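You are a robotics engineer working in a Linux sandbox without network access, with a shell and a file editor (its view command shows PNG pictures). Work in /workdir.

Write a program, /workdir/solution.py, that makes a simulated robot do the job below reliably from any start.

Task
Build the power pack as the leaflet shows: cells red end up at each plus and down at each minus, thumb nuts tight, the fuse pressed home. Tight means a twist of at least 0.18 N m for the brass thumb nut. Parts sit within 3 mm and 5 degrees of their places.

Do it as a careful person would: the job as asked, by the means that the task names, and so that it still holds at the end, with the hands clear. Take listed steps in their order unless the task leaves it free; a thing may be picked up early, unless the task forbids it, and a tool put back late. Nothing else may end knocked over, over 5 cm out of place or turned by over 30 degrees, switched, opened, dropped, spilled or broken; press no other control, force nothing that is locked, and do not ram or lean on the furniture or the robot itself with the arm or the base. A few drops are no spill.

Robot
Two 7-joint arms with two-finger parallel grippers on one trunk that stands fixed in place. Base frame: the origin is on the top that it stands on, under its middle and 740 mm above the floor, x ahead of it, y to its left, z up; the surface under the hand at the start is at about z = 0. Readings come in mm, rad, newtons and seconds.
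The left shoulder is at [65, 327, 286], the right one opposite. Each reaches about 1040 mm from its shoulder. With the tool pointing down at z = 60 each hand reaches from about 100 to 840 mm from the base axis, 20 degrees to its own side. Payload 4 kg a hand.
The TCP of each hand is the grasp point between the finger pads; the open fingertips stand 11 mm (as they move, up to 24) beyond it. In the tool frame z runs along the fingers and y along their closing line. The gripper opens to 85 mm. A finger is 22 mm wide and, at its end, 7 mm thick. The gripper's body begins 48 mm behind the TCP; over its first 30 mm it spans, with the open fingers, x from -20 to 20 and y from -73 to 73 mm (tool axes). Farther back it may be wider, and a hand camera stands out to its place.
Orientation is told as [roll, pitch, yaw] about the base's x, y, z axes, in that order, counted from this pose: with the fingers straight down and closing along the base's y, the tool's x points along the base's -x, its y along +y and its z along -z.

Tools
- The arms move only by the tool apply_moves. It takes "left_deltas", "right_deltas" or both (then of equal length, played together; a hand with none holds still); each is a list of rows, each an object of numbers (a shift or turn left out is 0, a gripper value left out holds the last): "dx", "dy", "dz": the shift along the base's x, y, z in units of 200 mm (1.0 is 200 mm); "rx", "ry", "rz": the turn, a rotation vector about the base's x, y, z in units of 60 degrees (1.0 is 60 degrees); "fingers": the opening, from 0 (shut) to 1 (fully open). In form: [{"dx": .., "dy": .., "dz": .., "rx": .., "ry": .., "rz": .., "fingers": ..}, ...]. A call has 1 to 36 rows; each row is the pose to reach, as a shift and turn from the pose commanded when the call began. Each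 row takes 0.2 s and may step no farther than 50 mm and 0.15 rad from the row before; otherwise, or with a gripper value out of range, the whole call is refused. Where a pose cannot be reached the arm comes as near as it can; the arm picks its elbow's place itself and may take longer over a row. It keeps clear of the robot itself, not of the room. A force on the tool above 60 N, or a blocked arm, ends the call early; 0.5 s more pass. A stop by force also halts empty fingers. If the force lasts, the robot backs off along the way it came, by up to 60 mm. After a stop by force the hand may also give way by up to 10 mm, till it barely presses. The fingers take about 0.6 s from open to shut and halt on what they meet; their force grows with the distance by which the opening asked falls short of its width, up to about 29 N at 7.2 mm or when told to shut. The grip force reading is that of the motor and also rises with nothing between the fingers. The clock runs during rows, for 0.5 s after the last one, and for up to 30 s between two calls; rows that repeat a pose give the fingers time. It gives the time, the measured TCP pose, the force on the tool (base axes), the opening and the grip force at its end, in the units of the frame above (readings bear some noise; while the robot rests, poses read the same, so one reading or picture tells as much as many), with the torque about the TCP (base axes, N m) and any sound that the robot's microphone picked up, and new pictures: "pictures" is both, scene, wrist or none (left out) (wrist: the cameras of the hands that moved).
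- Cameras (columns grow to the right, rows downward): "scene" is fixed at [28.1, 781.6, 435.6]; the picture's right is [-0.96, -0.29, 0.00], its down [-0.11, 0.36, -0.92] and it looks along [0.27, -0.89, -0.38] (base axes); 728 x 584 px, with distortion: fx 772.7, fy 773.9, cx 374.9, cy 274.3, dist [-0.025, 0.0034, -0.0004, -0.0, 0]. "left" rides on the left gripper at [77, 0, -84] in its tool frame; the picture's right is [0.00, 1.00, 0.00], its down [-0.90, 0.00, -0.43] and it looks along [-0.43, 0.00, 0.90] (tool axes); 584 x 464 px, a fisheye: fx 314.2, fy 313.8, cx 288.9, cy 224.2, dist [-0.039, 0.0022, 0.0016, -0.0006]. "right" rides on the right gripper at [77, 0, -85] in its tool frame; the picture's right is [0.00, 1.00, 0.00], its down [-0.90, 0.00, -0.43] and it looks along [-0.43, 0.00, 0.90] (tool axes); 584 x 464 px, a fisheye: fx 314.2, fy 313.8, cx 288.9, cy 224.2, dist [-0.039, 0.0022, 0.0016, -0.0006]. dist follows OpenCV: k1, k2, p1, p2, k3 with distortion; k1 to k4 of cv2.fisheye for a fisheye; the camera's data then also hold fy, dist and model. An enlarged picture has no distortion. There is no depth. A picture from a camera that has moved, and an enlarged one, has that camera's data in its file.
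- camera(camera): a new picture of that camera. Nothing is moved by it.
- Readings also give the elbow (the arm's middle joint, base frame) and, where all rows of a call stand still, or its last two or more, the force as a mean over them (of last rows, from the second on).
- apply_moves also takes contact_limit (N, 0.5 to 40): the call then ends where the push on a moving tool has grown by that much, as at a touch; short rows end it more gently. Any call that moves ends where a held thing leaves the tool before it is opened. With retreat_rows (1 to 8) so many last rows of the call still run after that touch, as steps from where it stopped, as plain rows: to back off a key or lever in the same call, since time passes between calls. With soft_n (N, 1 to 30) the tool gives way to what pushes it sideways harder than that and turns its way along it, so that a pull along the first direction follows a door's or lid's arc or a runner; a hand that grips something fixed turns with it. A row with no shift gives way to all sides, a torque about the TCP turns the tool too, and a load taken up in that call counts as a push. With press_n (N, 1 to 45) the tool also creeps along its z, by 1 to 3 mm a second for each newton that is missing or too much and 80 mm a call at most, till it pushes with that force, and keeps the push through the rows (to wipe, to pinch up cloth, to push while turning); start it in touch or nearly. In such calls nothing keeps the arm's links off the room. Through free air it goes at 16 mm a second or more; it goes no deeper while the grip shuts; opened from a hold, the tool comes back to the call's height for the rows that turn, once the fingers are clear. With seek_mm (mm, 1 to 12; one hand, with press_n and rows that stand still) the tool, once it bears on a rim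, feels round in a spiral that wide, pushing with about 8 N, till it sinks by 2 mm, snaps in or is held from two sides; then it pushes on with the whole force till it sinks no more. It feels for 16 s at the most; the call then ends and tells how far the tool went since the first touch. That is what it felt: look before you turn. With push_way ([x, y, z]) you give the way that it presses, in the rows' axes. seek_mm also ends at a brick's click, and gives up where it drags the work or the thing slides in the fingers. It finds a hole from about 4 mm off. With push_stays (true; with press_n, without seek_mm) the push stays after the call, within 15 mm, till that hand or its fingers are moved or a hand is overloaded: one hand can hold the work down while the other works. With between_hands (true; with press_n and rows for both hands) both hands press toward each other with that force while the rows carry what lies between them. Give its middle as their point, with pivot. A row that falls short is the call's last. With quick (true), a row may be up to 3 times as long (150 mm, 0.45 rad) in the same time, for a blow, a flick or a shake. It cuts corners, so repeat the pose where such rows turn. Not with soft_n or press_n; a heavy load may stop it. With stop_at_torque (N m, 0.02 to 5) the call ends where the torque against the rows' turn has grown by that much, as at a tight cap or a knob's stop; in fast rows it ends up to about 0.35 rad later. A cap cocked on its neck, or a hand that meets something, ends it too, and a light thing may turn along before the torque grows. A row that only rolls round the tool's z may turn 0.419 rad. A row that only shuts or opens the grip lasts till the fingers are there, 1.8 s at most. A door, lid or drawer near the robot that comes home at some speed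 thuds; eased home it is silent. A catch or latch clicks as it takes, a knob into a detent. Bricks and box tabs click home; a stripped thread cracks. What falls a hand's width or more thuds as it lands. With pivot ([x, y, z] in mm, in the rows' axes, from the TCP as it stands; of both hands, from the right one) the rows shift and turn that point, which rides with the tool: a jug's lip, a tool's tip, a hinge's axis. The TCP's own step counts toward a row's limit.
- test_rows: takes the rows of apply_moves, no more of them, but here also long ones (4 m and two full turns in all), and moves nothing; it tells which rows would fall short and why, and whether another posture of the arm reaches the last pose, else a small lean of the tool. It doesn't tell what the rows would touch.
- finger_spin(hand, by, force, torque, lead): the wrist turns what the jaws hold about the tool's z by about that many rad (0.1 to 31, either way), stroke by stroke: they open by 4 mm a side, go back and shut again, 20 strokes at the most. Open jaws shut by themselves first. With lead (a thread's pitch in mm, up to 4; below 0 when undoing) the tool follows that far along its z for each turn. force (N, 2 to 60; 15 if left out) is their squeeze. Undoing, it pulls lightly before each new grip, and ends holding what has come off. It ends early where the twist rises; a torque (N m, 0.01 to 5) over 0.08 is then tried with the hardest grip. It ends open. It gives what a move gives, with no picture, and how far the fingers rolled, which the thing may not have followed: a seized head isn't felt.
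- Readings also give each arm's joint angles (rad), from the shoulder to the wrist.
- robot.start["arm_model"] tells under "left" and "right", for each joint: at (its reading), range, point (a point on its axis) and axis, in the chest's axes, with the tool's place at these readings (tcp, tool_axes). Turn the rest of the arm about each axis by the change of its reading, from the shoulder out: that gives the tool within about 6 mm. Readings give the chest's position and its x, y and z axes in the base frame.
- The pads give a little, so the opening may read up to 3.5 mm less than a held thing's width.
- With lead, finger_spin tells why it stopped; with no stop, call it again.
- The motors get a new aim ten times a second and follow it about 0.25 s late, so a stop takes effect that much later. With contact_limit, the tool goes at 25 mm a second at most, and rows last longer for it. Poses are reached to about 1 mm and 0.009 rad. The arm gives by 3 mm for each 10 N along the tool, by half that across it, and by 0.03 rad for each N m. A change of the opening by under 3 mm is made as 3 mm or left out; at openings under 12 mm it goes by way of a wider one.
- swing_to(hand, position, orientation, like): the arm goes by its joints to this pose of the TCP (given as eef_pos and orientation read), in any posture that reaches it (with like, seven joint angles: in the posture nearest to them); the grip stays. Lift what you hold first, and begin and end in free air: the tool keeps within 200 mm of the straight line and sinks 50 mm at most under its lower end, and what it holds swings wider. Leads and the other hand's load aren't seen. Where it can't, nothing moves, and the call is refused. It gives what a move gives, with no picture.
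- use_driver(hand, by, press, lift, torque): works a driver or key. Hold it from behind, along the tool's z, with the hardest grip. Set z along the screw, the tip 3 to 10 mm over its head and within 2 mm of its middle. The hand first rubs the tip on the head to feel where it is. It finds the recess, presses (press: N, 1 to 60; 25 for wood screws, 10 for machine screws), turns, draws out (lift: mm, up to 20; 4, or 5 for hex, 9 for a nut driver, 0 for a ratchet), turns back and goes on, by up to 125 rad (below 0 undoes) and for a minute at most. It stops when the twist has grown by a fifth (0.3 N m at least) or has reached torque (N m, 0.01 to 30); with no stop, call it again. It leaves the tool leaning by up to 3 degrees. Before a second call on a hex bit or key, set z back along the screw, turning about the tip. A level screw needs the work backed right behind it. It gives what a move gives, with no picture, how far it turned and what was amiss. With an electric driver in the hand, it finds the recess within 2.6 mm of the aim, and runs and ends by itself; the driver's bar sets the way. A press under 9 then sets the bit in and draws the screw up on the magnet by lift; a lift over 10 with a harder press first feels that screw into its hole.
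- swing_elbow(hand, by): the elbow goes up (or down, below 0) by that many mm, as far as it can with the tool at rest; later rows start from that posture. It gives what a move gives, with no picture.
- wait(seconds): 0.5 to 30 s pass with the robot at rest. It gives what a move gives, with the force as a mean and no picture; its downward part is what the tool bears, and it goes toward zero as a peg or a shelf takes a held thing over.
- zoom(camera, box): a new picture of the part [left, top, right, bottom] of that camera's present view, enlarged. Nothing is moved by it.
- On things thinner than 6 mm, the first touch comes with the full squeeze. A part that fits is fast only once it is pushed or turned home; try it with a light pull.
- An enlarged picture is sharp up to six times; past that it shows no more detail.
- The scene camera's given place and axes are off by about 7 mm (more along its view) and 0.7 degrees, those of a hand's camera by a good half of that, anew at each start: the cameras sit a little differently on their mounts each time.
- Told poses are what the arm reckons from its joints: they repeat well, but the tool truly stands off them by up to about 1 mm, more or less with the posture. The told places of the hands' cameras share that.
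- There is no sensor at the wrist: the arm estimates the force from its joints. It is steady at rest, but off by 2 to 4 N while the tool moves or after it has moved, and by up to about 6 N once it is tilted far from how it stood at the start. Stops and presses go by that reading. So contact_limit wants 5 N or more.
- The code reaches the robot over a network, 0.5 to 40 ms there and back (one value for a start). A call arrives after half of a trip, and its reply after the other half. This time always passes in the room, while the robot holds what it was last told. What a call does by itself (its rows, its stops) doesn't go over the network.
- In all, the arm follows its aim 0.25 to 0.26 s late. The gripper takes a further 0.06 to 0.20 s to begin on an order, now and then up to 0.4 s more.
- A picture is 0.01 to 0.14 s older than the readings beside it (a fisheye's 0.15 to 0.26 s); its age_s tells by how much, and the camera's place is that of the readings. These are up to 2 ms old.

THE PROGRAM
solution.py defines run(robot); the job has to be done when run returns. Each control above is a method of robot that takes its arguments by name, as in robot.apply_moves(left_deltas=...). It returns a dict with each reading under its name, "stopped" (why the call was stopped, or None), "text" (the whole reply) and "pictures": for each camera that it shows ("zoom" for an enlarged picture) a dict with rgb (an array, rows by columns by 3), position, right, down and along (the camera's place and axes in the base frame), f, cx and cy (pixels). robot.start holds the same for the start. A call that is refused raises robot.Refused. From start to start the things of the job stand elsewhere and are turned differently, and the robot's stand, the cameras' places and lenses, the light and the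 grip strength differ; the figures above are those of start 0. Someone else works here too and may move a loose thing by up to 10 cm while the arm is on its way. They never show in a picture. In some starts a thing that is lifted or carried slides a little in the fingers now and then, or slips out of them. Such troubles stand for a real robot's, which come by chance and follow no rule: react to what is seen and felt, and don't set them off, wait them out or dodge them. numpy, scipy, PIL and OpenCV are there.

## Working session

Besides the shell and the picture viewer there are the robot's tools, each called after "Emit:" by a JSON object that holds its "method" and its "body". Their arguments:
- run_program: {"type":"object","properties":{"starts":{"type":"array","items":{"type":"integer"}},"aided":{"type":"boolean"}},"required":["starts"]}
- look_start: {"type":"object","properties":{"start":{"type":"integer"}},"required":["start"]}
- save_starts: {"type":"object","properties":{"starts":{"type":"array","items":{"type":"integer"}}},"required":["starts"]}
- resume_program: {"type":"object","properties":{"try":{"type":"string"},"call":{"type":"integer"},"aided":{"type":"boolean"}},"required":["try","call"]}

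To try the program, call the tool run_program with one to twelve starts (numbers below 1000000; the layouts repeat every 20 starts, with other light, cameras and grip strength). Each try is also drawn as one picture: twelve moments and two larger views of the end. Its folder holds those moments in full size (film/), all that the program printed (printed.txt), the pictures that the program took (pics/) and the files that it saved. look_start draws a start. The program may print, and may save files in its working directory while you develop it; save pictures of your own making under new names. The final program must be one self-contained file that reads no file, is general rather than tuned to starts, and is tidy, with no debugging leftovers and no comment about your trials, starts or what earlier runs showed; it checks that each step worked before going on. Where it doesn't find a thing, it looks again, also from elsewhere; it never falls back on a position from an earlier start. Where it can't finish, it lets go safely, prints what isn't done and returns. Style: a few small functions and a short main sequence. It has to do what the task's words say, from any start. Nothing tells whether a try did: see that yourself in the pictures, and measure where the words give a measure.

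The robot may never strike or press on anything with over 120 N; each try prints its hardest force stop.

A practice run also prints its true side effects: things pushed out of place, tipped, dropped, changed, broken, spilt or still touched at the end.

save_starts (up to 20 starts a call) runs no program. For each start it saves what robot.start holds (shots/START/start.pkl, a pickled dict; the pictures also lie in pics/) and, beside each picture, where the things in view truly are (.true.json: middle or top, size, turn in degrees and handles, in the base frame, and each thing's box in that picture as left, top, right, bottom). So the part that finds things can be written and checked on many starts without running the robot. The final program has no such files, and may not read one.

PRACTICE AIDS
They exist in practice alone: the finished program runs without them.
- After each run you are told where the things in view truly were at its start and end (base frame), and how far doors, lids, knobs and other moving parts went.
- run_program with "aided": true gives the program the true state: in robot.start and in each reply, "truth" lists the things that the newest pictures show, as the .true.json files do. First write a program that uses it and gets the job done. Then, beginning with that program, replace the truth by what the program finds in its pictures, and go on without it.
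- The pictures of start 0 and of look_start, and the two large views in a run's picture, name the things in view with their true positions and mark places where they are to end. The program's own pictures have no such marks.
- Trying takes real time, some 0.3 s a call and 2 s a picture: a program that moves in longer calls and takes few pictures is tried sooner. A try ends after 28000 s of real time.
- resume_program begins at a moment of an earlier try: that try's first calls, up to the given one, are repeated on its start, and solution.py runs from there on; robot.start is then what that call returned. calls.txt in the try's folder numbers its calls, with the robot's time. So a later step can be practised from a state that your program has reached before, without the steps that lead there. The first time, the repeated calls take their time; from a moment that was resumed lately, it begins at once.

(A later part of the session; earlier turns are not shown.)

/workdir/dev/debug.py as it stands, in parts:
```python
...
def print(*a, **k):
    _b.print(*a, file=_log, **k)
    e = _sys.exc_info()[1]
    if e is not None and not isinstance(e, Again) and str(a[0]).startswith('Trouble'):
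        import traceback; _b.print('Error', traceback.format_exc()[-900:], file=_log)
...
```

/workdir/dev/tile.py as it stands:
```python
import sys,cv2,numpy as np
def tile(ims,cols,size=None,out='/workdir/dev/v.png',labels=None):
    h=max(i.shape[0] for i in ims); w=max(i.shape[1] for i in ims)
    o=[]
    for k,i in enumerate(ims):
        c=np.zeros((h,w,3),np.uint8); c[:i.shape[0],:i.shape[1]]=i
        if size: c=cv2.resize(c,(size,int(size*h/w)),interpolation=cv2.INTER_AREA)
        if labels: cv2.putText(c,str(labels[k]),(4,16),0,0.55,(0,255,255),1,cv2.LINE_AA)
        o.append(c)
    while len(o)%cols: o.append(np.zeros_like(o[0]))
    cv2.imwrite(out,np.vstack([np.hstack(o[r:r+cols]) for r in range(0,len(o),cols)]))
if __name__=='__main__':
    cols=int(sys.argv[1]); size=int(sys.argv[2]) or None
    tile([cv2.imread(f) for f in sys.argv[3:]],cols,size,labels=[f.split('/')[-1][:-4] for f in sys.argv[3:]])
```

Emit:
{"method": "run_program", "body": {"starts": [100,101,102,103,104,105,106,107,108,109]}}

```text
start 100: the program ran to its end; ended at 1464 s after 699 calls; force stops 0; side effects: none; picture: runs/039_start100/film.png
truly, at the start (base frame, mm): power pack chassis middle [226.0, 34.0, 45.0], turned -150.0 degrees; pack cell middle [258.0, 332.0, 41.0], turned -92.0 degrees; pack cell middle [256.0, 262.0, 41.0], turned -92.0 degrees; pack cell middle [308.0, 330.0, 41.0], turned -92.0 degrees; pack cell middle [306.0, 260.0, 41.0], turned -92.0 degrees; pack cell middle [358.0, 329.0, 41.0], turned -92.0 degrees; pack cell middle [356.0, 259.0, 41.0], turned -92.0 degrees; pack cell middle [408.0, 327.0, 41.0], turned -92.0 degrees; pack cell middle [406.0, 257.0, 41.0], turned -92.0 degrees; contact plate middle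 [422.0, -225.0, 28.0], turned -93.0 degrees; spacer tube middle [329.0, -171.0, 42.0], turned -93.0 degrees; spacer tube middle [324.0, -271.0, 42.0], turned -93.0 degrees; brass thumb nut middle [195.0, -127.0, 16.0], turned 7.0 degrees; brass thumb nut middle [196.0, -320.0, 16.0], turned -49.0 degrees; yellow fuse middle [235.0, -265.0, 13.0], turned -18.0 degrees; pack cells board middle [332.0, 294.0, 12.0], turned -92.0 degrees
truly, at the end (base frame, mm): power pack chassis middle [225.0, 33.0, 45.0], turned -152.0 degrees; pack cell middle [206.0, 43.0, 40.0], turned -76.0 degrees; pack cell middle [184.0, 31.0, 40.0], turned -2.0 degrees; pack cell middle [228.0, 55.0, 40.0], turned -48.0 degrees; pack cell middle [245.0, 23.0, 40.0], turned -76.0 degrees; pack cell middle [223.0, 11.0, 40.0], turned 179.0 degrees; pack cell middle [267.0, 35.0, 40.0], turned -119.0 degrees; pack cell middle [201.0, 0.0, 40.0], turned -140.0 degrees; pack cell middle [250.0, 67.0, 40.0], turned -126.0 degrees; contact plate middle [225.0, 32.0, 81.0], turned -152.0 degrees; spacer tube middle [166.0, 2.0, 38.0], turned -72.0 degrees; spacer tube middle [285.0, 65.0, 38.0], turned -94.0 degrees; brass thumb nut middle [165.0, 1.0, 84.0], turned -13.0 degrees; brass thumb nut middle [285.0, 65.0, 84.0], turned -65.0 degrees; yellow fuse middle [224.0, 32.0, 93.0], turned -152.0 degrees; blue work shirt middle [296.0, 690.0, 41.0], its own corners (two of the hem, then the upper outer ends) [[340.0, 826.0, 2.0], [314.0, 690.0, 1.0], [220.0, 776.0, 3.0], [374.0, 760.0, 1.0]], the middle of its top edge [288.0, 552.0, 9.0], 13% lying open
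Trouble: the left hand did not get there: stopped in row 9 (left hand): the held thing left the tool; the commanded pose is now the measured one.

start 101: the program ran to its end; ended at 1399 s after 671 calls; force stops 0; side effects: none; picture: runs/039_start101/film.png
truly, at the start (base frame, mm): power pack chassis middle [274.0, -63.0, 45.0], turned -48.0 degrees; pack cell middle [205.0, 240.0, 41.0], turned -113.0 degrees; pack cell middle [254.0, 174.0, 41.0], turned -89.0 degrees; pack cell middle [303.0, 245.0, 41.0], turned -89.0 degrees; pack cell middle [304.0, 175.0, 41.0], turned -89.0 degrees; pack cell middle [353.0, 246.0, 41.0], turned -89.0 degrees; pack cell middle [354.0, 176.0, 41.0], turned -89.0 degrees; pack cell middle [403.0, 247.0, 41.0], turned -89.0 degrees; pack cell middle [456.0, 164.0, 41.0], turned 24.0 degrees; contact plate middle [430.0, -316.0, 28.0], turned -90.0 degrees; spacer tube middle [335.0, -266.0, 42.0], turned -90.0 degrees; spacer tube middle [335.0, -366.0, 42.0], turned -90.0 degrees; brass thumb nut middle [247.0, -213.0, 16.0], turned 113.0 degrees; brass thumb nut middle [199.0, -394.0, 16.0], turned 137.0 degrees; yellow fuse middle [208.0, -313.0, 13.0], turned -55.0 degrees; pack parts board middle [335.0, -316.0, 14.0], turned -90.0 degrees
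truly, at the end (base frame, mm): power pack chassis middle [273.0, -62.0, 45.0], turned -50.0 degrees; pack cell middle [295.0, -59.0, 40.0], turned 14.0 degrees; pack cell middle [311.0, -79.0, 40.0], turned -98.0 degrees; pack cell middle [279.0, -40.0, 40.0], turned -94.0 degrees; pack cell middle [284.0, -102.0, 40.0], turned -98.0 degrees; pack cell middle [263.0, -22.0, 40.0], turned 9.0 degrees; pack cell middle [235.0, -45.0, 40.0], turned -96.0 degrees; pack cell middle [252.0, -64.0, 40.0], turned -37.0 degrees; pack cell middle [268.0, -84.0, 40.0], turned 25.0 degrees; contact plate middle [274.0, -62.0, 81.0], turned -50.0 degrees; spacer tube middle [317.0, -114.0, 38.0], turned 161.0 degrees; spacer tube middle [229.0, -10.0, 38.0], turned -7.0 degrees; brass thumb nut middle [229.0, -10.0, 84.0], turned -38.0 degrees; brass thumb nut middle [317.0, -114.0, 84.0], turned 106.0 degrees; yellow fuse middle [274.0, -63.0, 93.0], turned -50.0 degrees; blue work shirt middle [296.0, 590.0, 41.0], its own corners (two of the hem, then the upper outer ends) [[340.0, 726.0, 2.0], [314.0, 590.0, 1.0], [220.0, 676.0, 3.0], [374.0, 660.0, 1.0]], the middle of its top edge [288.0, 452.0, 9.0], 13% lying open
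Trouble: the fingers did not close on the thumb nut.

start 102: the program ran to its end; ended at 1491 s after 733 calls; force stops 0; side effects: none; picture: runs/039_start102/film.png
truly, at the start (base frame, mm): power pack chassis middle [270.0, -74.0, 45.0], turned -135.0 degrees; pack cell middle [265.0, 243.0, 41.0], turned -92.0 degrees; pack cell middle [262.0, 173.0, 41.0], turned -92.0 degrees; pack cell middle [315.0, 241.0, 41.0], turned -92.0 degrees; pack cell middle [312.0, 171.0, 41.0], turned -92.0 degrees; pack cell middle [364.0, 239.0, 41.0], turned -92.0 degrees; pack cell middle [362.0, 169.0, 41.0], turned -92.0 degrees; pack cell middle [414.0, 237.0, 41.0], turned -92.0 degrees; pack cell middle [412.0, 167.0, 41.0], turned -92.0 degrees; contact plate middle [431.0, -331.0, 28.0], turned -94.0 degrees; spacer tube middle [339.0, -275.0, 42.0], turned -94.0 degrees; spacer tube middle [333.0, -375.0, 42.0], turned -94.0 degrees; brass thumb nut middle [252.0, -215.0, 16.0], turned 25.0 degrees; brass thumb nut middle [191.0, -425.0, 16.0], turned 104.0 degrees; yellow fuse middle [206.0, -272.0, 13.0], turned -44.0 degrees; pack parts board middle [336.0, -325.0, 14.0], turned -94.0 degrees
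truly, at the end (base frame, mm): power pack chassis middle [269.0, -71.0, 45.0], turned -138.0 degrees; pack cell middle [229.0, -83.0, 40.0], turned -94.0 degrees; pack cell middle [247.0, -66.0, 40.0], turned -98.0 degrees; pack cell middle [266.0, -49.0, 40.0], turned 10.0 degrees; pack cell middle [285.0, -33.0, 40.0], turned -113.0 degrees; contact plate middle [269.0, -71.0, 81.0], turned -139.0 degrees; spacer tube middle [218.0, -116.0, 38.0], turned -91.0 degrees; spacer tube middle [319.0, -26.0, 38.0], turned -1.0 degrees; brass thumb nut middle [319.0, -26.0, 84.0], turned -10.0 degrees; brass thumb nut middle [218.0, -116.0, 84.0], turned 43.0 degrees; yellow fuse middle [269.0, -70.0, 93.0], turned 41.0 degrees; blue work shirt middle [296.0, 590.0, 41.0], its own corners (two of the hem, then the upper outer ends) [[340.0, 726.0, 2.0], [314.0, 590.0, 1.0], [220.0, 676.0, 3.0], [374.0, 660.0, 1.0]], the middle of its top edge [288.0, 452.0, 9.0], 13% lying open
Trouble: the fuse cannot be brought to its seat.

start 103: the program ran to its end; ended at 1353 s after 656 calls; force stops 0; side effects: none; picture: runs/039_start103/film.png
truly, at the start (base frame, mm): power pack chassis middle [389.0, -32.0, 45.0], turned -155.0 degrees; pack cell middle [253.0, 296.0, 41.0], turned -86.0 degrees; pack cell middle [258.0, 227.0, 41.0], turned -86.0 degrees; pack cell middle [303.0, 300.0, 41.0], turned -86.0 degrees; pack cell middle [308.0, 230.0, 41.0], turned -86.0 degrees; pack cell middle [353.0, 304.0, 41.0], turned -86.0 degrees; pack cell middle [358.0, 234.0, 41.0], turned -86.0 degrees; pack cell middle [403.0, 308.0, 41.0], turned -86.0 degrees; pack cell middle [393.0, 260.0, 41.0], turned -42.0 degrees; contact plate middle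 [432.0, -272.0, 28.0], turned -91.0 degrees; spacer tube middle [337.0, -221.0, 42.0], turned -91.0 degrees; spacer tube middle [336.0, -321.0, 42.0], turned -91.0 degrees; brass thumb nut middle [240.0, -221.0, 16.0], turned -177.0 degrees; brass thumb nut middle [226.0, -358.0, 16.0], turned -162.0 degrees; yellow fuse middle [233.0, -301.0, 13.0], turned -40.0 degrees; pack cells board middle [330.0, 267.0, 12.0], turned -86.0 degrees
truly, at the end (base frame, mm): power pack chassis middle [389.0, -31.0, 45.0], turned -157.0 degrees; pack cell middle [385.0, -52.0, 40.0], turned -95.0 degrees; pack cell middle [393.0, -9.0, 40.0], turned -17.0 degrees; pack cell middle [362.0, -62.0, 40.0], turned -88.0 degrees; pack cell middle [347.0, -29.0, 40.0], turned -1.0 degrees; pack cell middle [370.0, -19.0, 40.0], turned -80.0 degrees; pack cell middle [430.0, -33.0, 40.0], turned -48.0 degrees; pack cell middle [407.0, -43.0, 40.0], turned 45.0 degrees; pack cell middle [416.0, 1.0, 40.0], turned -79.0 degrees; contact plate middle [388.0, -32.0, 81.0], turned 23.0 degrees; yellow fuse middle [389.0, -31.0, 93.0], turned 23.0 degrees; blue work shirt middle [296.0, 640.0, 41.0], its own corners (two of the hem, then the upper outer ends) [[340.0, 776.0, 2.0], [314.0, 640.0, 1.0], [220.0, 726.0, 3.0], [374.0, 710.0, 1.0]], the middle of its top edge [288.0, 502.0, 9.0], 13% lying open

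start 104: the program ran to its end; ended at 1422 s after 697 calls; force stops 0; side effects: none; picture: runs/039_start104/film.png
truly, at the start (base frame, mm): power pack chassis middle [221.0, -39.0, 45.0], turned 168.0 degrees; pack cell middle [213.0, 261.0, 41.0], turned 16.0 degrees; pack cell middle [265.0, 196.0, 41.0], turned -86.0 degrees; pack cell middle [310.0, 270.0, 41.0], turned -86.0 degrees; pack cell middle [315.0, 200.0, 41.0], turned -86.0 degrees; pack cell middle [360.0, 273.0, 41.0], turned -86.0 degrees; pack cell middle [365.0, 203.0, 41.0], turned -86.0 degrees; pack cell middle [410.0, 277.0, 41.0], turned -86.0 degrees; pack cell middle [415.0, 207.0, 41.0], turned -86.0 degrees; contact plate middle [412.0, -272.0, 28.0], turned -91.0 degrees; spacer tube middle [318.0, -220.0, 42.0], turned -91.0 degrees; spacer tube middle [316.0, -320.0, 42.0], turned -91.0 degrees; brass thumb nut middle [202.0, -138.0, 9.0], turned -52.0 degrees; brass thumb nut middle [201.0, -374.0, 16.0], turned -93.0 degrees; yellow fuse middle [187.0, -214.0, 13.0], turned 111.0 degrees; pack cells board middle [338.0, 237.0, 12.0], turned -86.0 degrees
truly, at the end (base frame, mm): power pack chassis middle [223.0, -40.0, 45.0], turned 167.0 degrees; pack cell middle [207.0, -55.0, 40.0], turned 0.0 degrees; pack cell middle [183.0, -49.0, 40.0], turned -86.0 degrees; pack cell middle [232.0, -61.0, 40.0], turned -89.0 degrees; pack cell middle [256.0, -67.0, 40.0], turned -113.0 degrees; contact plate middle [222.0, -40.0, 81.0], turned 167.0 degrees; spacer tube middle [157.0, -24.0, 38.0], turned -90.0 degrees; brass thumb nut middle [157.0, -24.0, 84.0], turned -33.0 degrees; brass thumb nut middle [289.0, -55.0, 84.0], turned -32.0 degrees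; yellow fuse middle [223.0, -41.0, 93.0], turned 166.0 degrees; blue work shirt middle [296.0, 640.0, 41.0], its own corners (two of the hem, then the upper outer ends) [[340.0, 776.0, 2.0], [314.0, 640.0, 1.0], [220.0, 726.0, 3.0], [374.0, 710.0, 1.0]], the middle of its top edge [288.0, 502.0, 9.0], 13% lying open
Trouble: the contact plate is not in the fingers as it was.
Trouble: the thumb nut does not go in.
Trouble: the thumb nut does not go in.

start 105: the program ran to its end; ended at 5397 s after 1884 calls; force stops 0; side effects: none; picture: runs/039_start105/film.png
truly, at the start (base frame, mm): power pack chassis middle [329.0, -46.0, 45.0], turned 77.0 degrees; pack cell middle [256.0, 238.0, 41.0], turned -92.0 degrees; pack cell middle [254.0, 168.0, 41.0], turned -92.0 degrees; pack cell middle [306.0, 237.0, 41.0], turned -92.0 degrees; pack cell middle [304.0, 167.0, 41.0], turned -92.0 degrees; pack cell middle [356.0, 236.0, 41.0], turned -92.0 degrees; pack cell middle [354.0, 166.0, 41.0], turned -92.0 degrees; pack cell middle [406.0, 234.0, 41.0], turned -92.0 degrees; pack cell middle [469.0, 142.0, 41.0], turned -90.0 degrees; contact plate middle [429.0, -295.0, 28.0], turned -88.0 degrees; spacer tube middle [332.0, -249.0, 42.0], turned -88.0 degrees; spacer tube middle [336.0, -349.0, 42.0], turned -88.0 degrees; brass thumb nut middle [242.0, -232.0, 16.0], turned -88.0 degrees; brass thumb nut middle [197.0, -360.0, 16.0], turned 21.0 degrees; yellow fuse middle [232.0, -271.0, 13.0], turned -164.0 degrees; pack cells board middle [330.0, 201.0, 12.0], turned -92.0 degrees
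truly, at the end (base frame, mm): power pack chassis middle [331.0, -40.0, 45.0], turned 81.0 degrees; pack cell middle [351.0, -31.0, 40.0], turned -82.0 degrees; pack cell middle [308.0, -75.0, 40.0], turned -132.0 degrees; pack cell middle [312.0, -49.0, 40.0], turned -83.0 degrees; pack cell middle [355.0, -6.0, 40.0], turned -101.0 degrees; pack cell middle [316.0, -25.0, 40.0], turned -84.0 degrees; pack cell middle [359.0, 18.0, 37.0], turned 20.0 degrees; pack cell middle [319.0, -1.0, 40.0], turned -141.0 degrees; pack cell middle [422.0, -121.0, 33.0], turned -3.0 degrees; contact plate middle [429.0, -295.0, 28.0], turned -88.0 degrees; spacer tube middle [332.0, -249.0, 42.0], turned -88.0 degrees; spacer tube middle [336.0, -349.0, 42.0], turned -88.0 degrees; brass thumb nut middle [242.0, -232.0, 16.0], turned -88.0 degrees; brass thumb nut middle [197.0, -360.0, 16.0], turned 21.0 degrees; yellow fuse middle [232.0, -271.0, 13.0], turned -164.0 degrees; blue work shirt middle [296.0, 591.0, 41.0], its own corners (two of the hem, then the upper outer ends) [[340.0, 726.0, 2.0], [314.0, 590.0, 1.0], [220.0, 676.0, 3.0], [374.0, 660.0, 1.0]], the middle of its top edge [288.0, 452.0, 9.0], 13% lying open
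Trouble: the cell does not go in.
Trouble: the cell does not go in.
Trouble: the left hand did not get there: stopped in row 3 (left hand): the force on the tool changed by as much as was asked; the commanded pose now lies on the row's line, as far along as the tool got.
Trouble: the left hand did not get there: stopped in row 3 (left hand): the force on the tool changed by as much as was asked; the commanded pose now lies on the row's line, as far along as the tool got.
Trouble: the left hand did not get there: out of reach.
Trouble: the left hand did not get there: out of reach.
Trouble: the left hand did not get there: stopped in row 3 (left hand): the force on the tool changed by as much as was asked; the commanded pose now lies on the row's line, as far along as the tool got.
Trouble: the cell is not where it was.
Trouble: the right hand did not get there: out of reach.
Trouble: the left hand did not get there: out of reach.
Trouble: the right hand did not get there: out of reach.
Trouble: the left hand did not get there: out of reach.
Trouble: the right hand did not get there: out of reach.
Trouble: the cell is not in its seat.
Trouble: the cell is not in its seat.
Trouble: the fingers did not close on the cell.
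Trouble: no cell is within reach.
Trouble: no cell is within reach.
Trouble: no cell is within reach.
Trouble: the cell cannot be brought to its seat.
Trouble: the cell cannot be brought to its seat.
Trouble: the cell cannot be brought to its seat.
Trouble: the cell is not in the fingers as it was.
Trouble: the cell is not in the fingers as it was.
Trouble: the cell cannot be brought to its seat.
Trouble: the cell cannot be brought to its seat.
Trouble: the cell cannot be brought to its seat.
Trouble: the cell cannot be brought to its seat.
Trouble: the cell cannot be brought to its seat.
Trouble: the cell cannot be brought to its seat.
Trouble: the cell cannot be brought to its seat.
Trouble: the cell is not in the fingers as it was.
Trouble: the cell cannot be brought to its seat.
Not done: a cell at minus; a spacer tube; a spacer tube; the contact plate; a thumb nut; a thumb nut; the fuse

start 106: the program ran to its end; ended at 1256 s after 607 calls; force stops 0; side effects: none; picture: runs/039_start106/film.png
truly, at the start (base frame, mm): power pack chassis middle [206.0, -45.0, 45.0], turned -33.0 degrees; pack cell middle [212.0, 292.0, 41.0], turned -89.0 degrees; pack cell middle [213.0, 222.0, 41.0], turned -89.0 degrees; pack cell middle [262.0, 292.0, 41.0], turned -89.0 degrees; pack cell middle [263.0, 222.0, 41.0], turned -89.0 degrees; pack cell middle [312.0, 293.0, 41.0], turned -89.0 degrees; pack cell middle [313.0, 223.0, 41.0], turned -89.0 degrees; pack cell middle [362.0, 293.0, 41.0], turned -89.0 degrees; pack cell middle [363.0, 223.0, 41.0], turned -89.0 degrees; contact plate middle [380.0, -266.0, 28.0], turned -90.0 degrees; spacer tube middle [285.0, -216.0, 42.0], turned -90.0 degrees; spacer tube middle [285.0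, -316.0, 42.0], turned -90.0 degrees; brass thumb nut middle [143.0, -167.0, 16.0], turned 32.0 degrees; brass thumb nut middle [195.0, -336.0, 16.0], turned -90.0 degrees; yellow fuse middle [195.0, -266.0, 24.0], turned -90.0 degrees; power pack leaflet middle [560.0, -10.0, 133.0], turned -90.0 degrees
truly, at the end (base frame, mm): power pack chassis middle [205.0, -43.0, 45.0], turned -36.0 degrees; pack cell middle [226.0, -36.0, 40.0], turned -7.0 degrees; pack cell middle [185.0, -50.0, 40.0], turned -152.0 degrees; pack cell middle [246.0, -50.0, 40.0], turned -83.0 degrees; pack cell middle [205.0, -21.0, 40.0], turned -93.0 degrees; pack cell middle [185.0, -6.0, 40.0], turned 159.0 degrees; pack cell middle [205.0, -65.0, 40.0], turned -98.0 degrees; pack cell middle [225.0, -79.0, 40.0], turned -66.0 degrees; pack cell middle [164.0, -36.0, 40.0], turned -93.0 degrees; contact plate middle [205.0, -43.0, 81.0], turned -37.0 degrees; spacer tube middle [150.0, -3.0, 38.0], turned 66.0 degrees; brass thumb nut middle [260.0, -83.0, 84.0], turned -4.0 degrees; brass thumb nut middle [150.0, -3.0, 84.0], turned -131.0 degrees; yellow fuse middle [205.0, -44.0, 93.0], turned -37.0 degrees; blue work shirt middle [246.0, 641.0, 41.0], its own corners (two of the hem, then the upper outer ends) [[290.0, 776.0, 2.0], [264.0, 640.0, 1.0], [170.0, 726.0, 3.0], [324.0, 710.0, 1.0]], the middle of its top edge [238.0, 502.0, 9.0], 13% lying open

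start 107: the program ran to its end; ended at 1356 s after 644 calls; force stops 0; side effects: none; picture: runs/039_start107/film.png
truly, at the start (base frame, mm): power pack chassis middle [228.0, -96.0, 45.0], turned 173.0 degrees; pack cell middle [192.0, 222.0, 41.0], turned -139.0 degrees; pack cell middle [256.0, 155.0, 41.0], turned -87.0 degrees; pack cell middle [302.0, 228.0, 41.0], turned -87.0 degrees; pack cell middle [306.0, 158.0, 41.0], turned -87.0 degrees; pack cell middle [352.0, 230.0, 41.0], turned -87.0 degrees; pack cell middle [356.0, 160.0, 41.0], turned -87.0 degrees; pack cell middle [402.0, 232.0, 41.0], turned -87.0 degrees; pack cell middle [406.0, 162.0, 41.0], turned -87.0 degrees; contact plate middle [430.0, -316.0, 28.0], turned -90.0 degrees; spacer tube middle [335.0, -266.0, 42.0], turned -90.0 degrees; spacer tube middle [335.0, -366.0, 42.0], turned -90.0 degrees; brass thumb nut middle [232.0, -276.0, 16.0], turned -24.0 degrees; brass thumb nut middle [229.0, -415.0, 16.0], turned -23.0 degrees; yellow fuse middle [202.0, -323.0, 13.0], turned 123.0 degrees; pack parts board middle [335.0, -316.0, 14.0], turned -90.0 degrees
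truly, at the end (base frame, mm): power pack chassis middle [228.0, -93.0, 45.0], turned 171.0 degrees; pack cell middle [213.0, -109.0, 40.0], turned -147.0 degrees; pack cell middle [238.0, -113.0, 40.0], turned -96.0 degrees; pack cell middle [188.0, -105.0, 40.0], turned -92.0 degrees; pack cell middle [194.0, -69.0, 40.0], turned -95.0 degrees; pack cell middle [219.0, -73.0, 40.0], turned -100.0 degrees; pack cell middle [262.0, -117.0, 40.0], turned -116.0 degrees; pack cell middle [244.0, -77.0, 40.0], turned -34.0 degrees; pack cell middle [268.0, -81.0, 40.0], turned -48.0 degrees; contact plate middle [228.0, -93.0, 81.0], turned 170.0 degrees; spacer tube middle [161.0, -82.0, 38.0], turned -168.0 degrees; brass thumb nut middle [295.0, -104.0, 84.0], turned -86.0 degrees; brass thumb nut middle [161.0, -82.0, 84.0], turned -109.0 degrees; yellow fuse middle [229.0, -93.0, 93.0], turned -11.0 degrees; blue work shirt middle [296.0, 591.0, 41.0], its own corners (two of the hem, then the upper outer ends) [[340.0, 726.0, 2.0], [314.0, 590.0, 1.0], [220.0, 676.0, 3.0], [374.0, 660.0, 1.0]], the middle of its top edge [288.0, 452.0, 9.0], 13% lying open

start 108: the program ran to its end; ended at 1342 s after 647 calls; force stops 0; side effects: none; picture: runs/039_start108/film.png
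truly, at the start (base frame, mm): power pack chassis middle [367.0, -23.0, 45.0], turned -69.0 degrees; pack cell middle [224.0, 274.0, 41.0], turned 28.0 degrees; pack cell middle [258.0, 218.0, 41.0], turned -85.0 degrees; pack cell middle [302.0, 292.0, 41.0], turned -85.0 degrees; pack cell middle [307.0, 222.0, 41.0], turned -85.0 degrees; pack cell middle [352.0, 296.0, 41.0], turned -85.0 degrees; pack cell middle [357.0, 226.0, 41.0], turned -85.0 degrees; pack cell middle [402.0, 300.0, 41.0], turned -85.0 degrees; pack cell middle [407.0, 230.0, 41.0], turned -85.0 degrees; contact plate middle [430.0, -266.0, 28.0], turned -90.0 degrees; spacer tube middle [335.0, -216.0, 42.0], turned -90.0 degrees; spacer tube middle [335.0, -316.0, 42.0], turned -90.0 degrees; brass thumb nut middle [228.0, -156.0, 16.0], turned -133.0 degrees; brass thumb nut middle [236.0, -316.0, 16.0], turned -100.0 degrees; yellow fuse middle [210.0, -264.0, 13.0], turned -142.0 degrees; power pack leaflet middle [602.0, 20.0, 133.0], turned -90.0 degrees
truly, at the end (base frame, mm): power pack chassis middle [366.0, -23.0, 45.0], turned -70.0 degrees; pack cell middle [388.0, -29.0, 40.0], turned 63.0 degrees; pack cell middle [396.0, -52.0, 40.0], turned -93.0 degrees; pack cell middle [363.0, -65.0, 40.0], turned -108.0 degrees; pack cell middle [379.0, -5.0, 40.0], turned -93.0 degrees; pack cell middle [371.0, 18.0, 40.0], turned -139.0 degrees; pack cell middle [354.0, -41.0, 40.0], turned -82.0 degrees; pack cell middle [345.0, -17.0, 40.0], turned 128.0 degrees; pack cell middle [337.0, 7.0, 40.0], turned -86.0 degrees; contact plate middle [367.0, -23.0, 81.0], turned 110.0 degrees; spacer tube middle [389.0, -86.0, 38.0], turned -89.0 degrees; brass thumb nut middle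 [390.0, -87.0, 84.0], turned -114.0 degrees; yellow fuse middle [367.0, -24.0, 93.0], turned 110.0 degrees; blue work shirt middle [296.0, 641.0, 41.0], its own corners (two of the hem, then the upper outer ends) [[340.0, 776.0, 2.0], [314.0, 640.0, 1.0], [220.0, 726.0, 3.0], [374.0, 710.0, 1.0]], the middle of its top edge [288.0, 502.0, 9.0], 13% lying open

start 109: the program ran to its end; ended at 1835 s after 866 calls; force stops 0; side effects: none; picture: runs/039_start109/film.png
truly, at the start (base frame, mm): power pack chassis middle [304.0, 20.0, 45.0], turned 34.0 degrees; pack cell middle [262.0, 306.0, 41.0], turned -94.0 degrees; pack cell middle [257.0, 236.0, 41.0], turned -94.0 degrees; pack cell middle [312.0, 302.0, 41.0], turned -94.0 degrees; pack cell middle [307.0, 232.0, 41.0], turned -94.0 degrees; pack cell middle [362.0, 299.0, 41.0], turned -94.0 degrees; pack cell middle [357.0, 229.0, 41.0], turned -94.0 degrees; pack cell middle [412.0, 295.0, 41.0], turned -94.0 degrees; pack cell middle [460.0, 206.0, 41.0], turned 32.0 degrees; contact plate middle [408.0, -265.0, 28.0], turned -89.0 degrees; spacer tube middle [312.0, -217.0, 42.0], turned -89.0 degrees; spacer tube middle [314.0, -317.0, 42.0], turned -89.0 degrees; brass thumb nut middle [210.0, -223.0, 16.0], turned -61.0 degrees; brass thumb nut middle [196.0, -366.0, 16.0], turned 27.0 degrees; yellow fuse middle [190.0, -263.0, 13.0], turned 29.0 degrees; power pack leaflet middle [610.0, -10.0, 133.0], turned -90.0 degrees
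truly, at the end (base frame, mm): power pack chassis middle [305.0, 21.0, 45.0], turned 34.0 degrees; pack cell middle [306.0, 42.0, 40.0], turned -88.0 degrees; pack cell middle [326.0, 57.0, 40.0], turned -85.0 degrees; pack cell middle [285.0, 29.0, 40.0], turned -87.0 degrees; pack cell middle [264.0, 15.0, 40.0], turned 60.0 degrees; contact plate middle [306.0, 21.0, 81.0], turned 34.0 degrees; spacer tube middle [249.0, -16.0, 38.0], turned -120.0 degrees; brass thumb nut middle [362.0, 58.0, 84.0], turned -1.0 degrees; brass thumb nut middle [249.0, -17.0, 84.0], turned -13.0 degrees; yellow fuse middle [305.0, 21.0, 93.0], turned -147.0 degrees; blue work shirt middle [296.0, 640.0, 41.0], its own corners (two of the hem, then the upper outer ends) [[340.0, 776.0, 2.0], [314.0, 640.0, 1.0], [220.0, 726.0, 3.0], [374.0, 710.0, 1.0]], the middle of its top edge [288.0, 502.0, 9.0], 13% lying open
Trouble: the left hand did not get there: stopped in row 5 (left hand): the held thing left the tool; the commanded pose is now the measured one.
Trouble: the left hand did not get there: stopped in row 2 (left hand): the arm was blocked (forearm on something outside); the commanded pose is now the measured one.
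Trouble: no thumb nut is within reach.
Trouble: the thumb nut does not go in.
Trouble: the fingers did not close on the fuse.
```

```bash
cd /workdir; ls runs/039_start103/film | head -20; python3 - <<'EOF'
import cv2,numpy as np
ims=[]
for s in (103,108,106):
    im=cv2.imread(f'/workdir/runs/039_start{s}/film.png'); print(im.shape); h=im.shape[0]
    ims.append(im[int(h*0.55):])
v=np.vstack(ims); k=1500/v.shape[0]; cv2.imwrite('/workdir/dev/v.png',cv2.resize(v,None,fx=min(k,1),fy=min(k,1)))
EOF
```

```text
00_0s.png
01_39s.png
02_77s.png
03_162s.png
04_227s.png
05_322s.png
06_448s.png
07_620s.png
08_819s.png
09_1015s.png
10_1195s.png
11_1353s.png
(1000, 1280, 3)
(1000, 1280, 3)
(1000, 1280, 3)
```

View /workdir/dev/v.png

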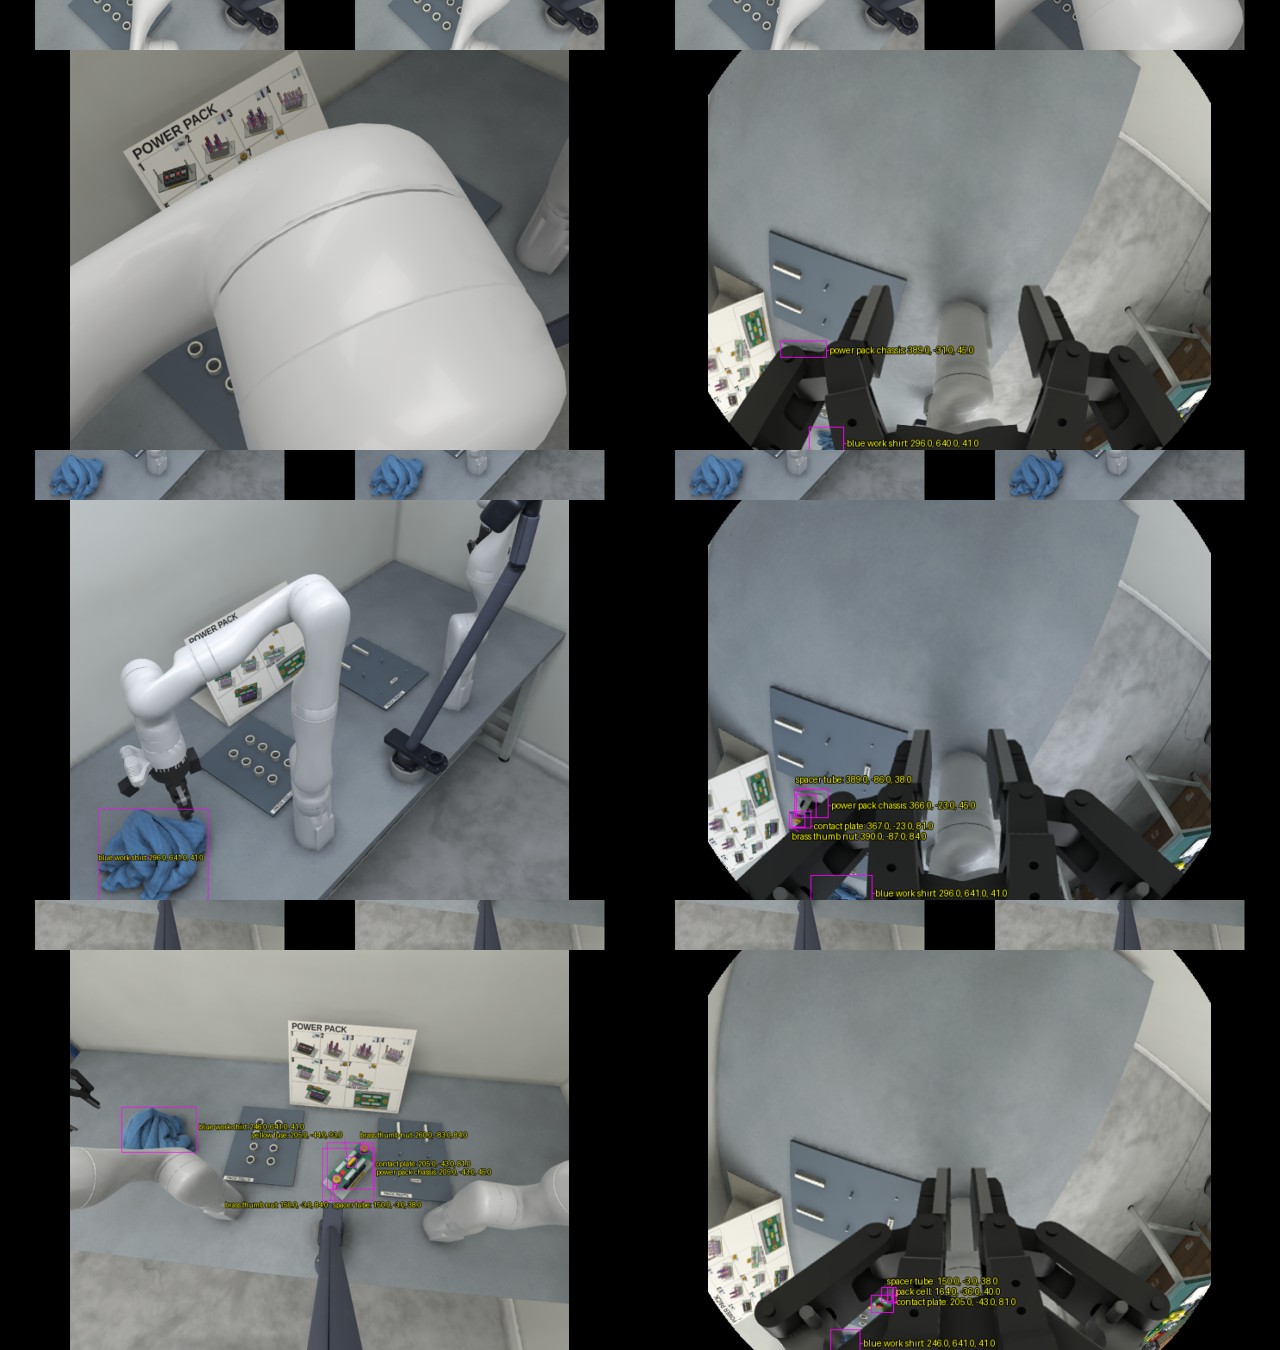

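```bash
cd /workdir && cat > dev/zooms.py <<'EOF'
"""zooms.py folder: lists the enlarged pictures with the camera's place"""
import glob,json,os,sys
for j in sorted(glob.glob(f'/workdir/runs/{sys.argv[1]}/pics/*.json'),key=lambda p:int(os.path.basename(p).split('_')[0])):
    d=json.load(open(j)); print(os.path.basename(j)[:-5],[round(x) for x in d['position']],round(d['f']))
EOF
for s in 103 108; do python3 dev/zooms.py 039_start$s | tail -32 | head -14 | tr '\n' ';'; echo; done
```

```text
388_zoom [303, -72, 220] 414;394_zoom [302, -70, 218] 520;396_zoom [302, -70, 218] 518;403_zoom [293, -273, 202] 1391;412_zoom [277, -281, 216] 1616;415_zoom [509, 67, 220] 785;417_zoom [509, 67, 220] 2046;419_zoom [509, 67, 220] 1616;425_zoom [510, 68, 211] 776;427_zoom [510, 68, 211] 2049;430_zoom [520, 27, 229] 753;512_zoom [508, 45, 223] 680;514_zoom [508, 45, 223] 2046;518_zoom [287, -161, 219] 1397;
384_zoom [401, -111, 218] 400;391_zoom [400, -112, 218] 509;393_zoom [400, -112, 218] 503;398_zoom [244, -232, 220] 1339;407_zoom [256, -229, 229] 1452;410_zoom [371, -35, 233] 382;412_zoom [371, -35, 233] 2046;414_zoom [371, -35, 233] 1454;420_zoom [372, -34, 226] 361;422_zoom [372, -34, 226] 1948;426_zoom [370, -34, 229] 368;508_zoom [328, -38, 234] 342;510_zoom [328, -38, 234] 2039;515_zoom [220, -391, 219] 1335;
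```

```bash
cd /workdir && for s in 103 108; do python3 dev/zooms.py 039_start$s | awk '{split($1,a,"_"); if (a[1]>352 && a[1]<400) print}' | tr '\n' ';'; echo; done; a=runs/039_start103/pics; b=runs/039_start108/pics; f=$(for d in $a $b; do ls $d/*zoom.png | sort -t/ -k4 -n | awk -F/ '{split($4,a,"_"); if (a[1]<398) print}' | tail -8 | sed -n '1p;2p;3p;4p;6p;8p'; done); echo $f; python3 dev/tile.py 4 370 $f
```

```text
353_zoom [409, -20, 264] 1002;361_zoom [408, -21, 211] 481;363_zoom [408, -21, 211] 1748;367_zoom [433, -165, 201] 461;379_zoom [433, -178, 226] 414;385_zoom [271, -4, 220] 531;388_zoom [303, -72, 220] 414;394_zoom [302, -70, 218] 520;396_zoom [302, -70, 218] 518;
357_zoom [398, -149, 235] 693;359_zoom [398, -149, 235] 2042;366_zoom [430, -159, 202] 449;377_zoom [428, -174, 211] 404;381_zoom [331, -138, 218] 510;384_zoom [401, -111, 218] 400;391_zoom [400, -112, 218] 509;393_zoom [400, -112, 218] 503;398_zoom [244, -232, 220] 1339;
runs/039_start103/pics/361_zoom.png runs/039_start103/pics/363_zoom.png runs/039_start103/pics/367_zoom.png runs/039_start103/pics/379_zoom.png runs/039_start103/pics/388_zoom.png runs/039_start103/pics/396_zoom.png runs/039_start108/pics/357_zoom.png runs/039_start108/pics/359_zoom.png runs/039_start108/pics/366_zoom.png runs/039_start108/pics/377_zoom.png runs/039_start108/pics/384_zoom.png runs/039_start108/pics/393_zoom.png
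```

View /workdir/dev/v.png

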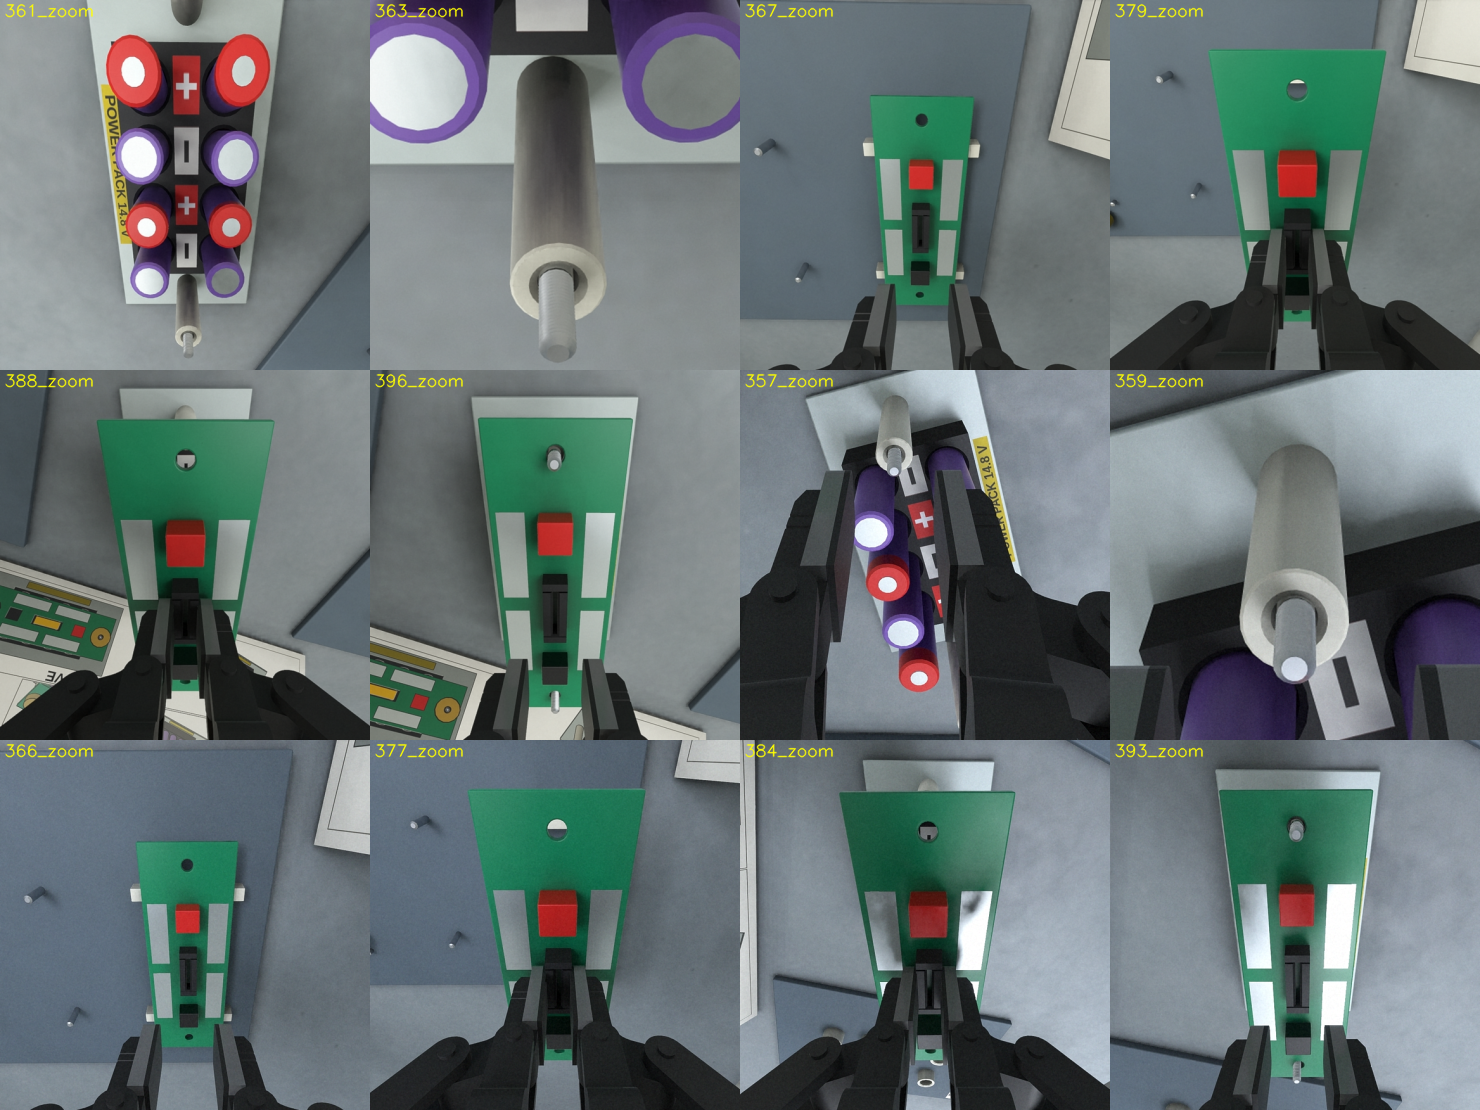

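```bash
cd /workdir && python3 dev/zooms.py 039_start105 | awk '{split($1,a,"_"); if (a[1]>190 && a[1]<350) print}' | tr '\n' ';' | tr -d ' ' | cut -c1-1500; echo; grep -n "" runs/039_start105/printed.txt | head -3 | cut -c1-100
```

```text
191_zoom[446,-76,276]1158;194_zoom[326,-56,275]677;196_zoom[326,-56,275]1158;202_left[290,-76,355]314;204_zoom[290,-76,355]963;207_zoom[325,-56,274]677;209_zoom[325,-56,274]1158;214_left[290,-76,356]314;216_zoom[290,-76,356]967;226_zoom[219,-196,219]1104;236_zoom[216,-198,276]1151;239_zoom[327,-56,274]670;241_zoom[327,-56,274]1154;246_left[290,-76,355]314;248_zoom[290,-76,355]957;257_zoom[218,-116,220]1135;263_left[289,-76,355]314;265_zoom[289,-76,355]960;268_left[414,-19,355]314;272_left[412,293,355]314;275_left[309,185,355]314;279_right[416,20,355]314;283_right[414,-292,355]314;286_right[311,-184,355]314;291_zoom[328,97,219]1045;301_right[292,77,354]314;303_zoom[292,77,354]1050;306_right[364,-32,355]314;309_right[304,-325,354]314;313_right[307,-175,355]314;317_left[362,33,355]314;320_left[302,326,354]314;323_left[304,176,355]314;328_zoom[304,-52,219]1052;338_left[289,-76,355]314;340_zoom[289,-76,355]959;343_left[305,-35,355]314;346_left[322,281,355]314;349_left[202,192,355]314;

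1:Trouble: the cell does not go in.
2:Trouble: the cell does not go in.
3:Trouble: the left hand did not get there: stopped in row 3 (left hand): the force on the tool chan
```

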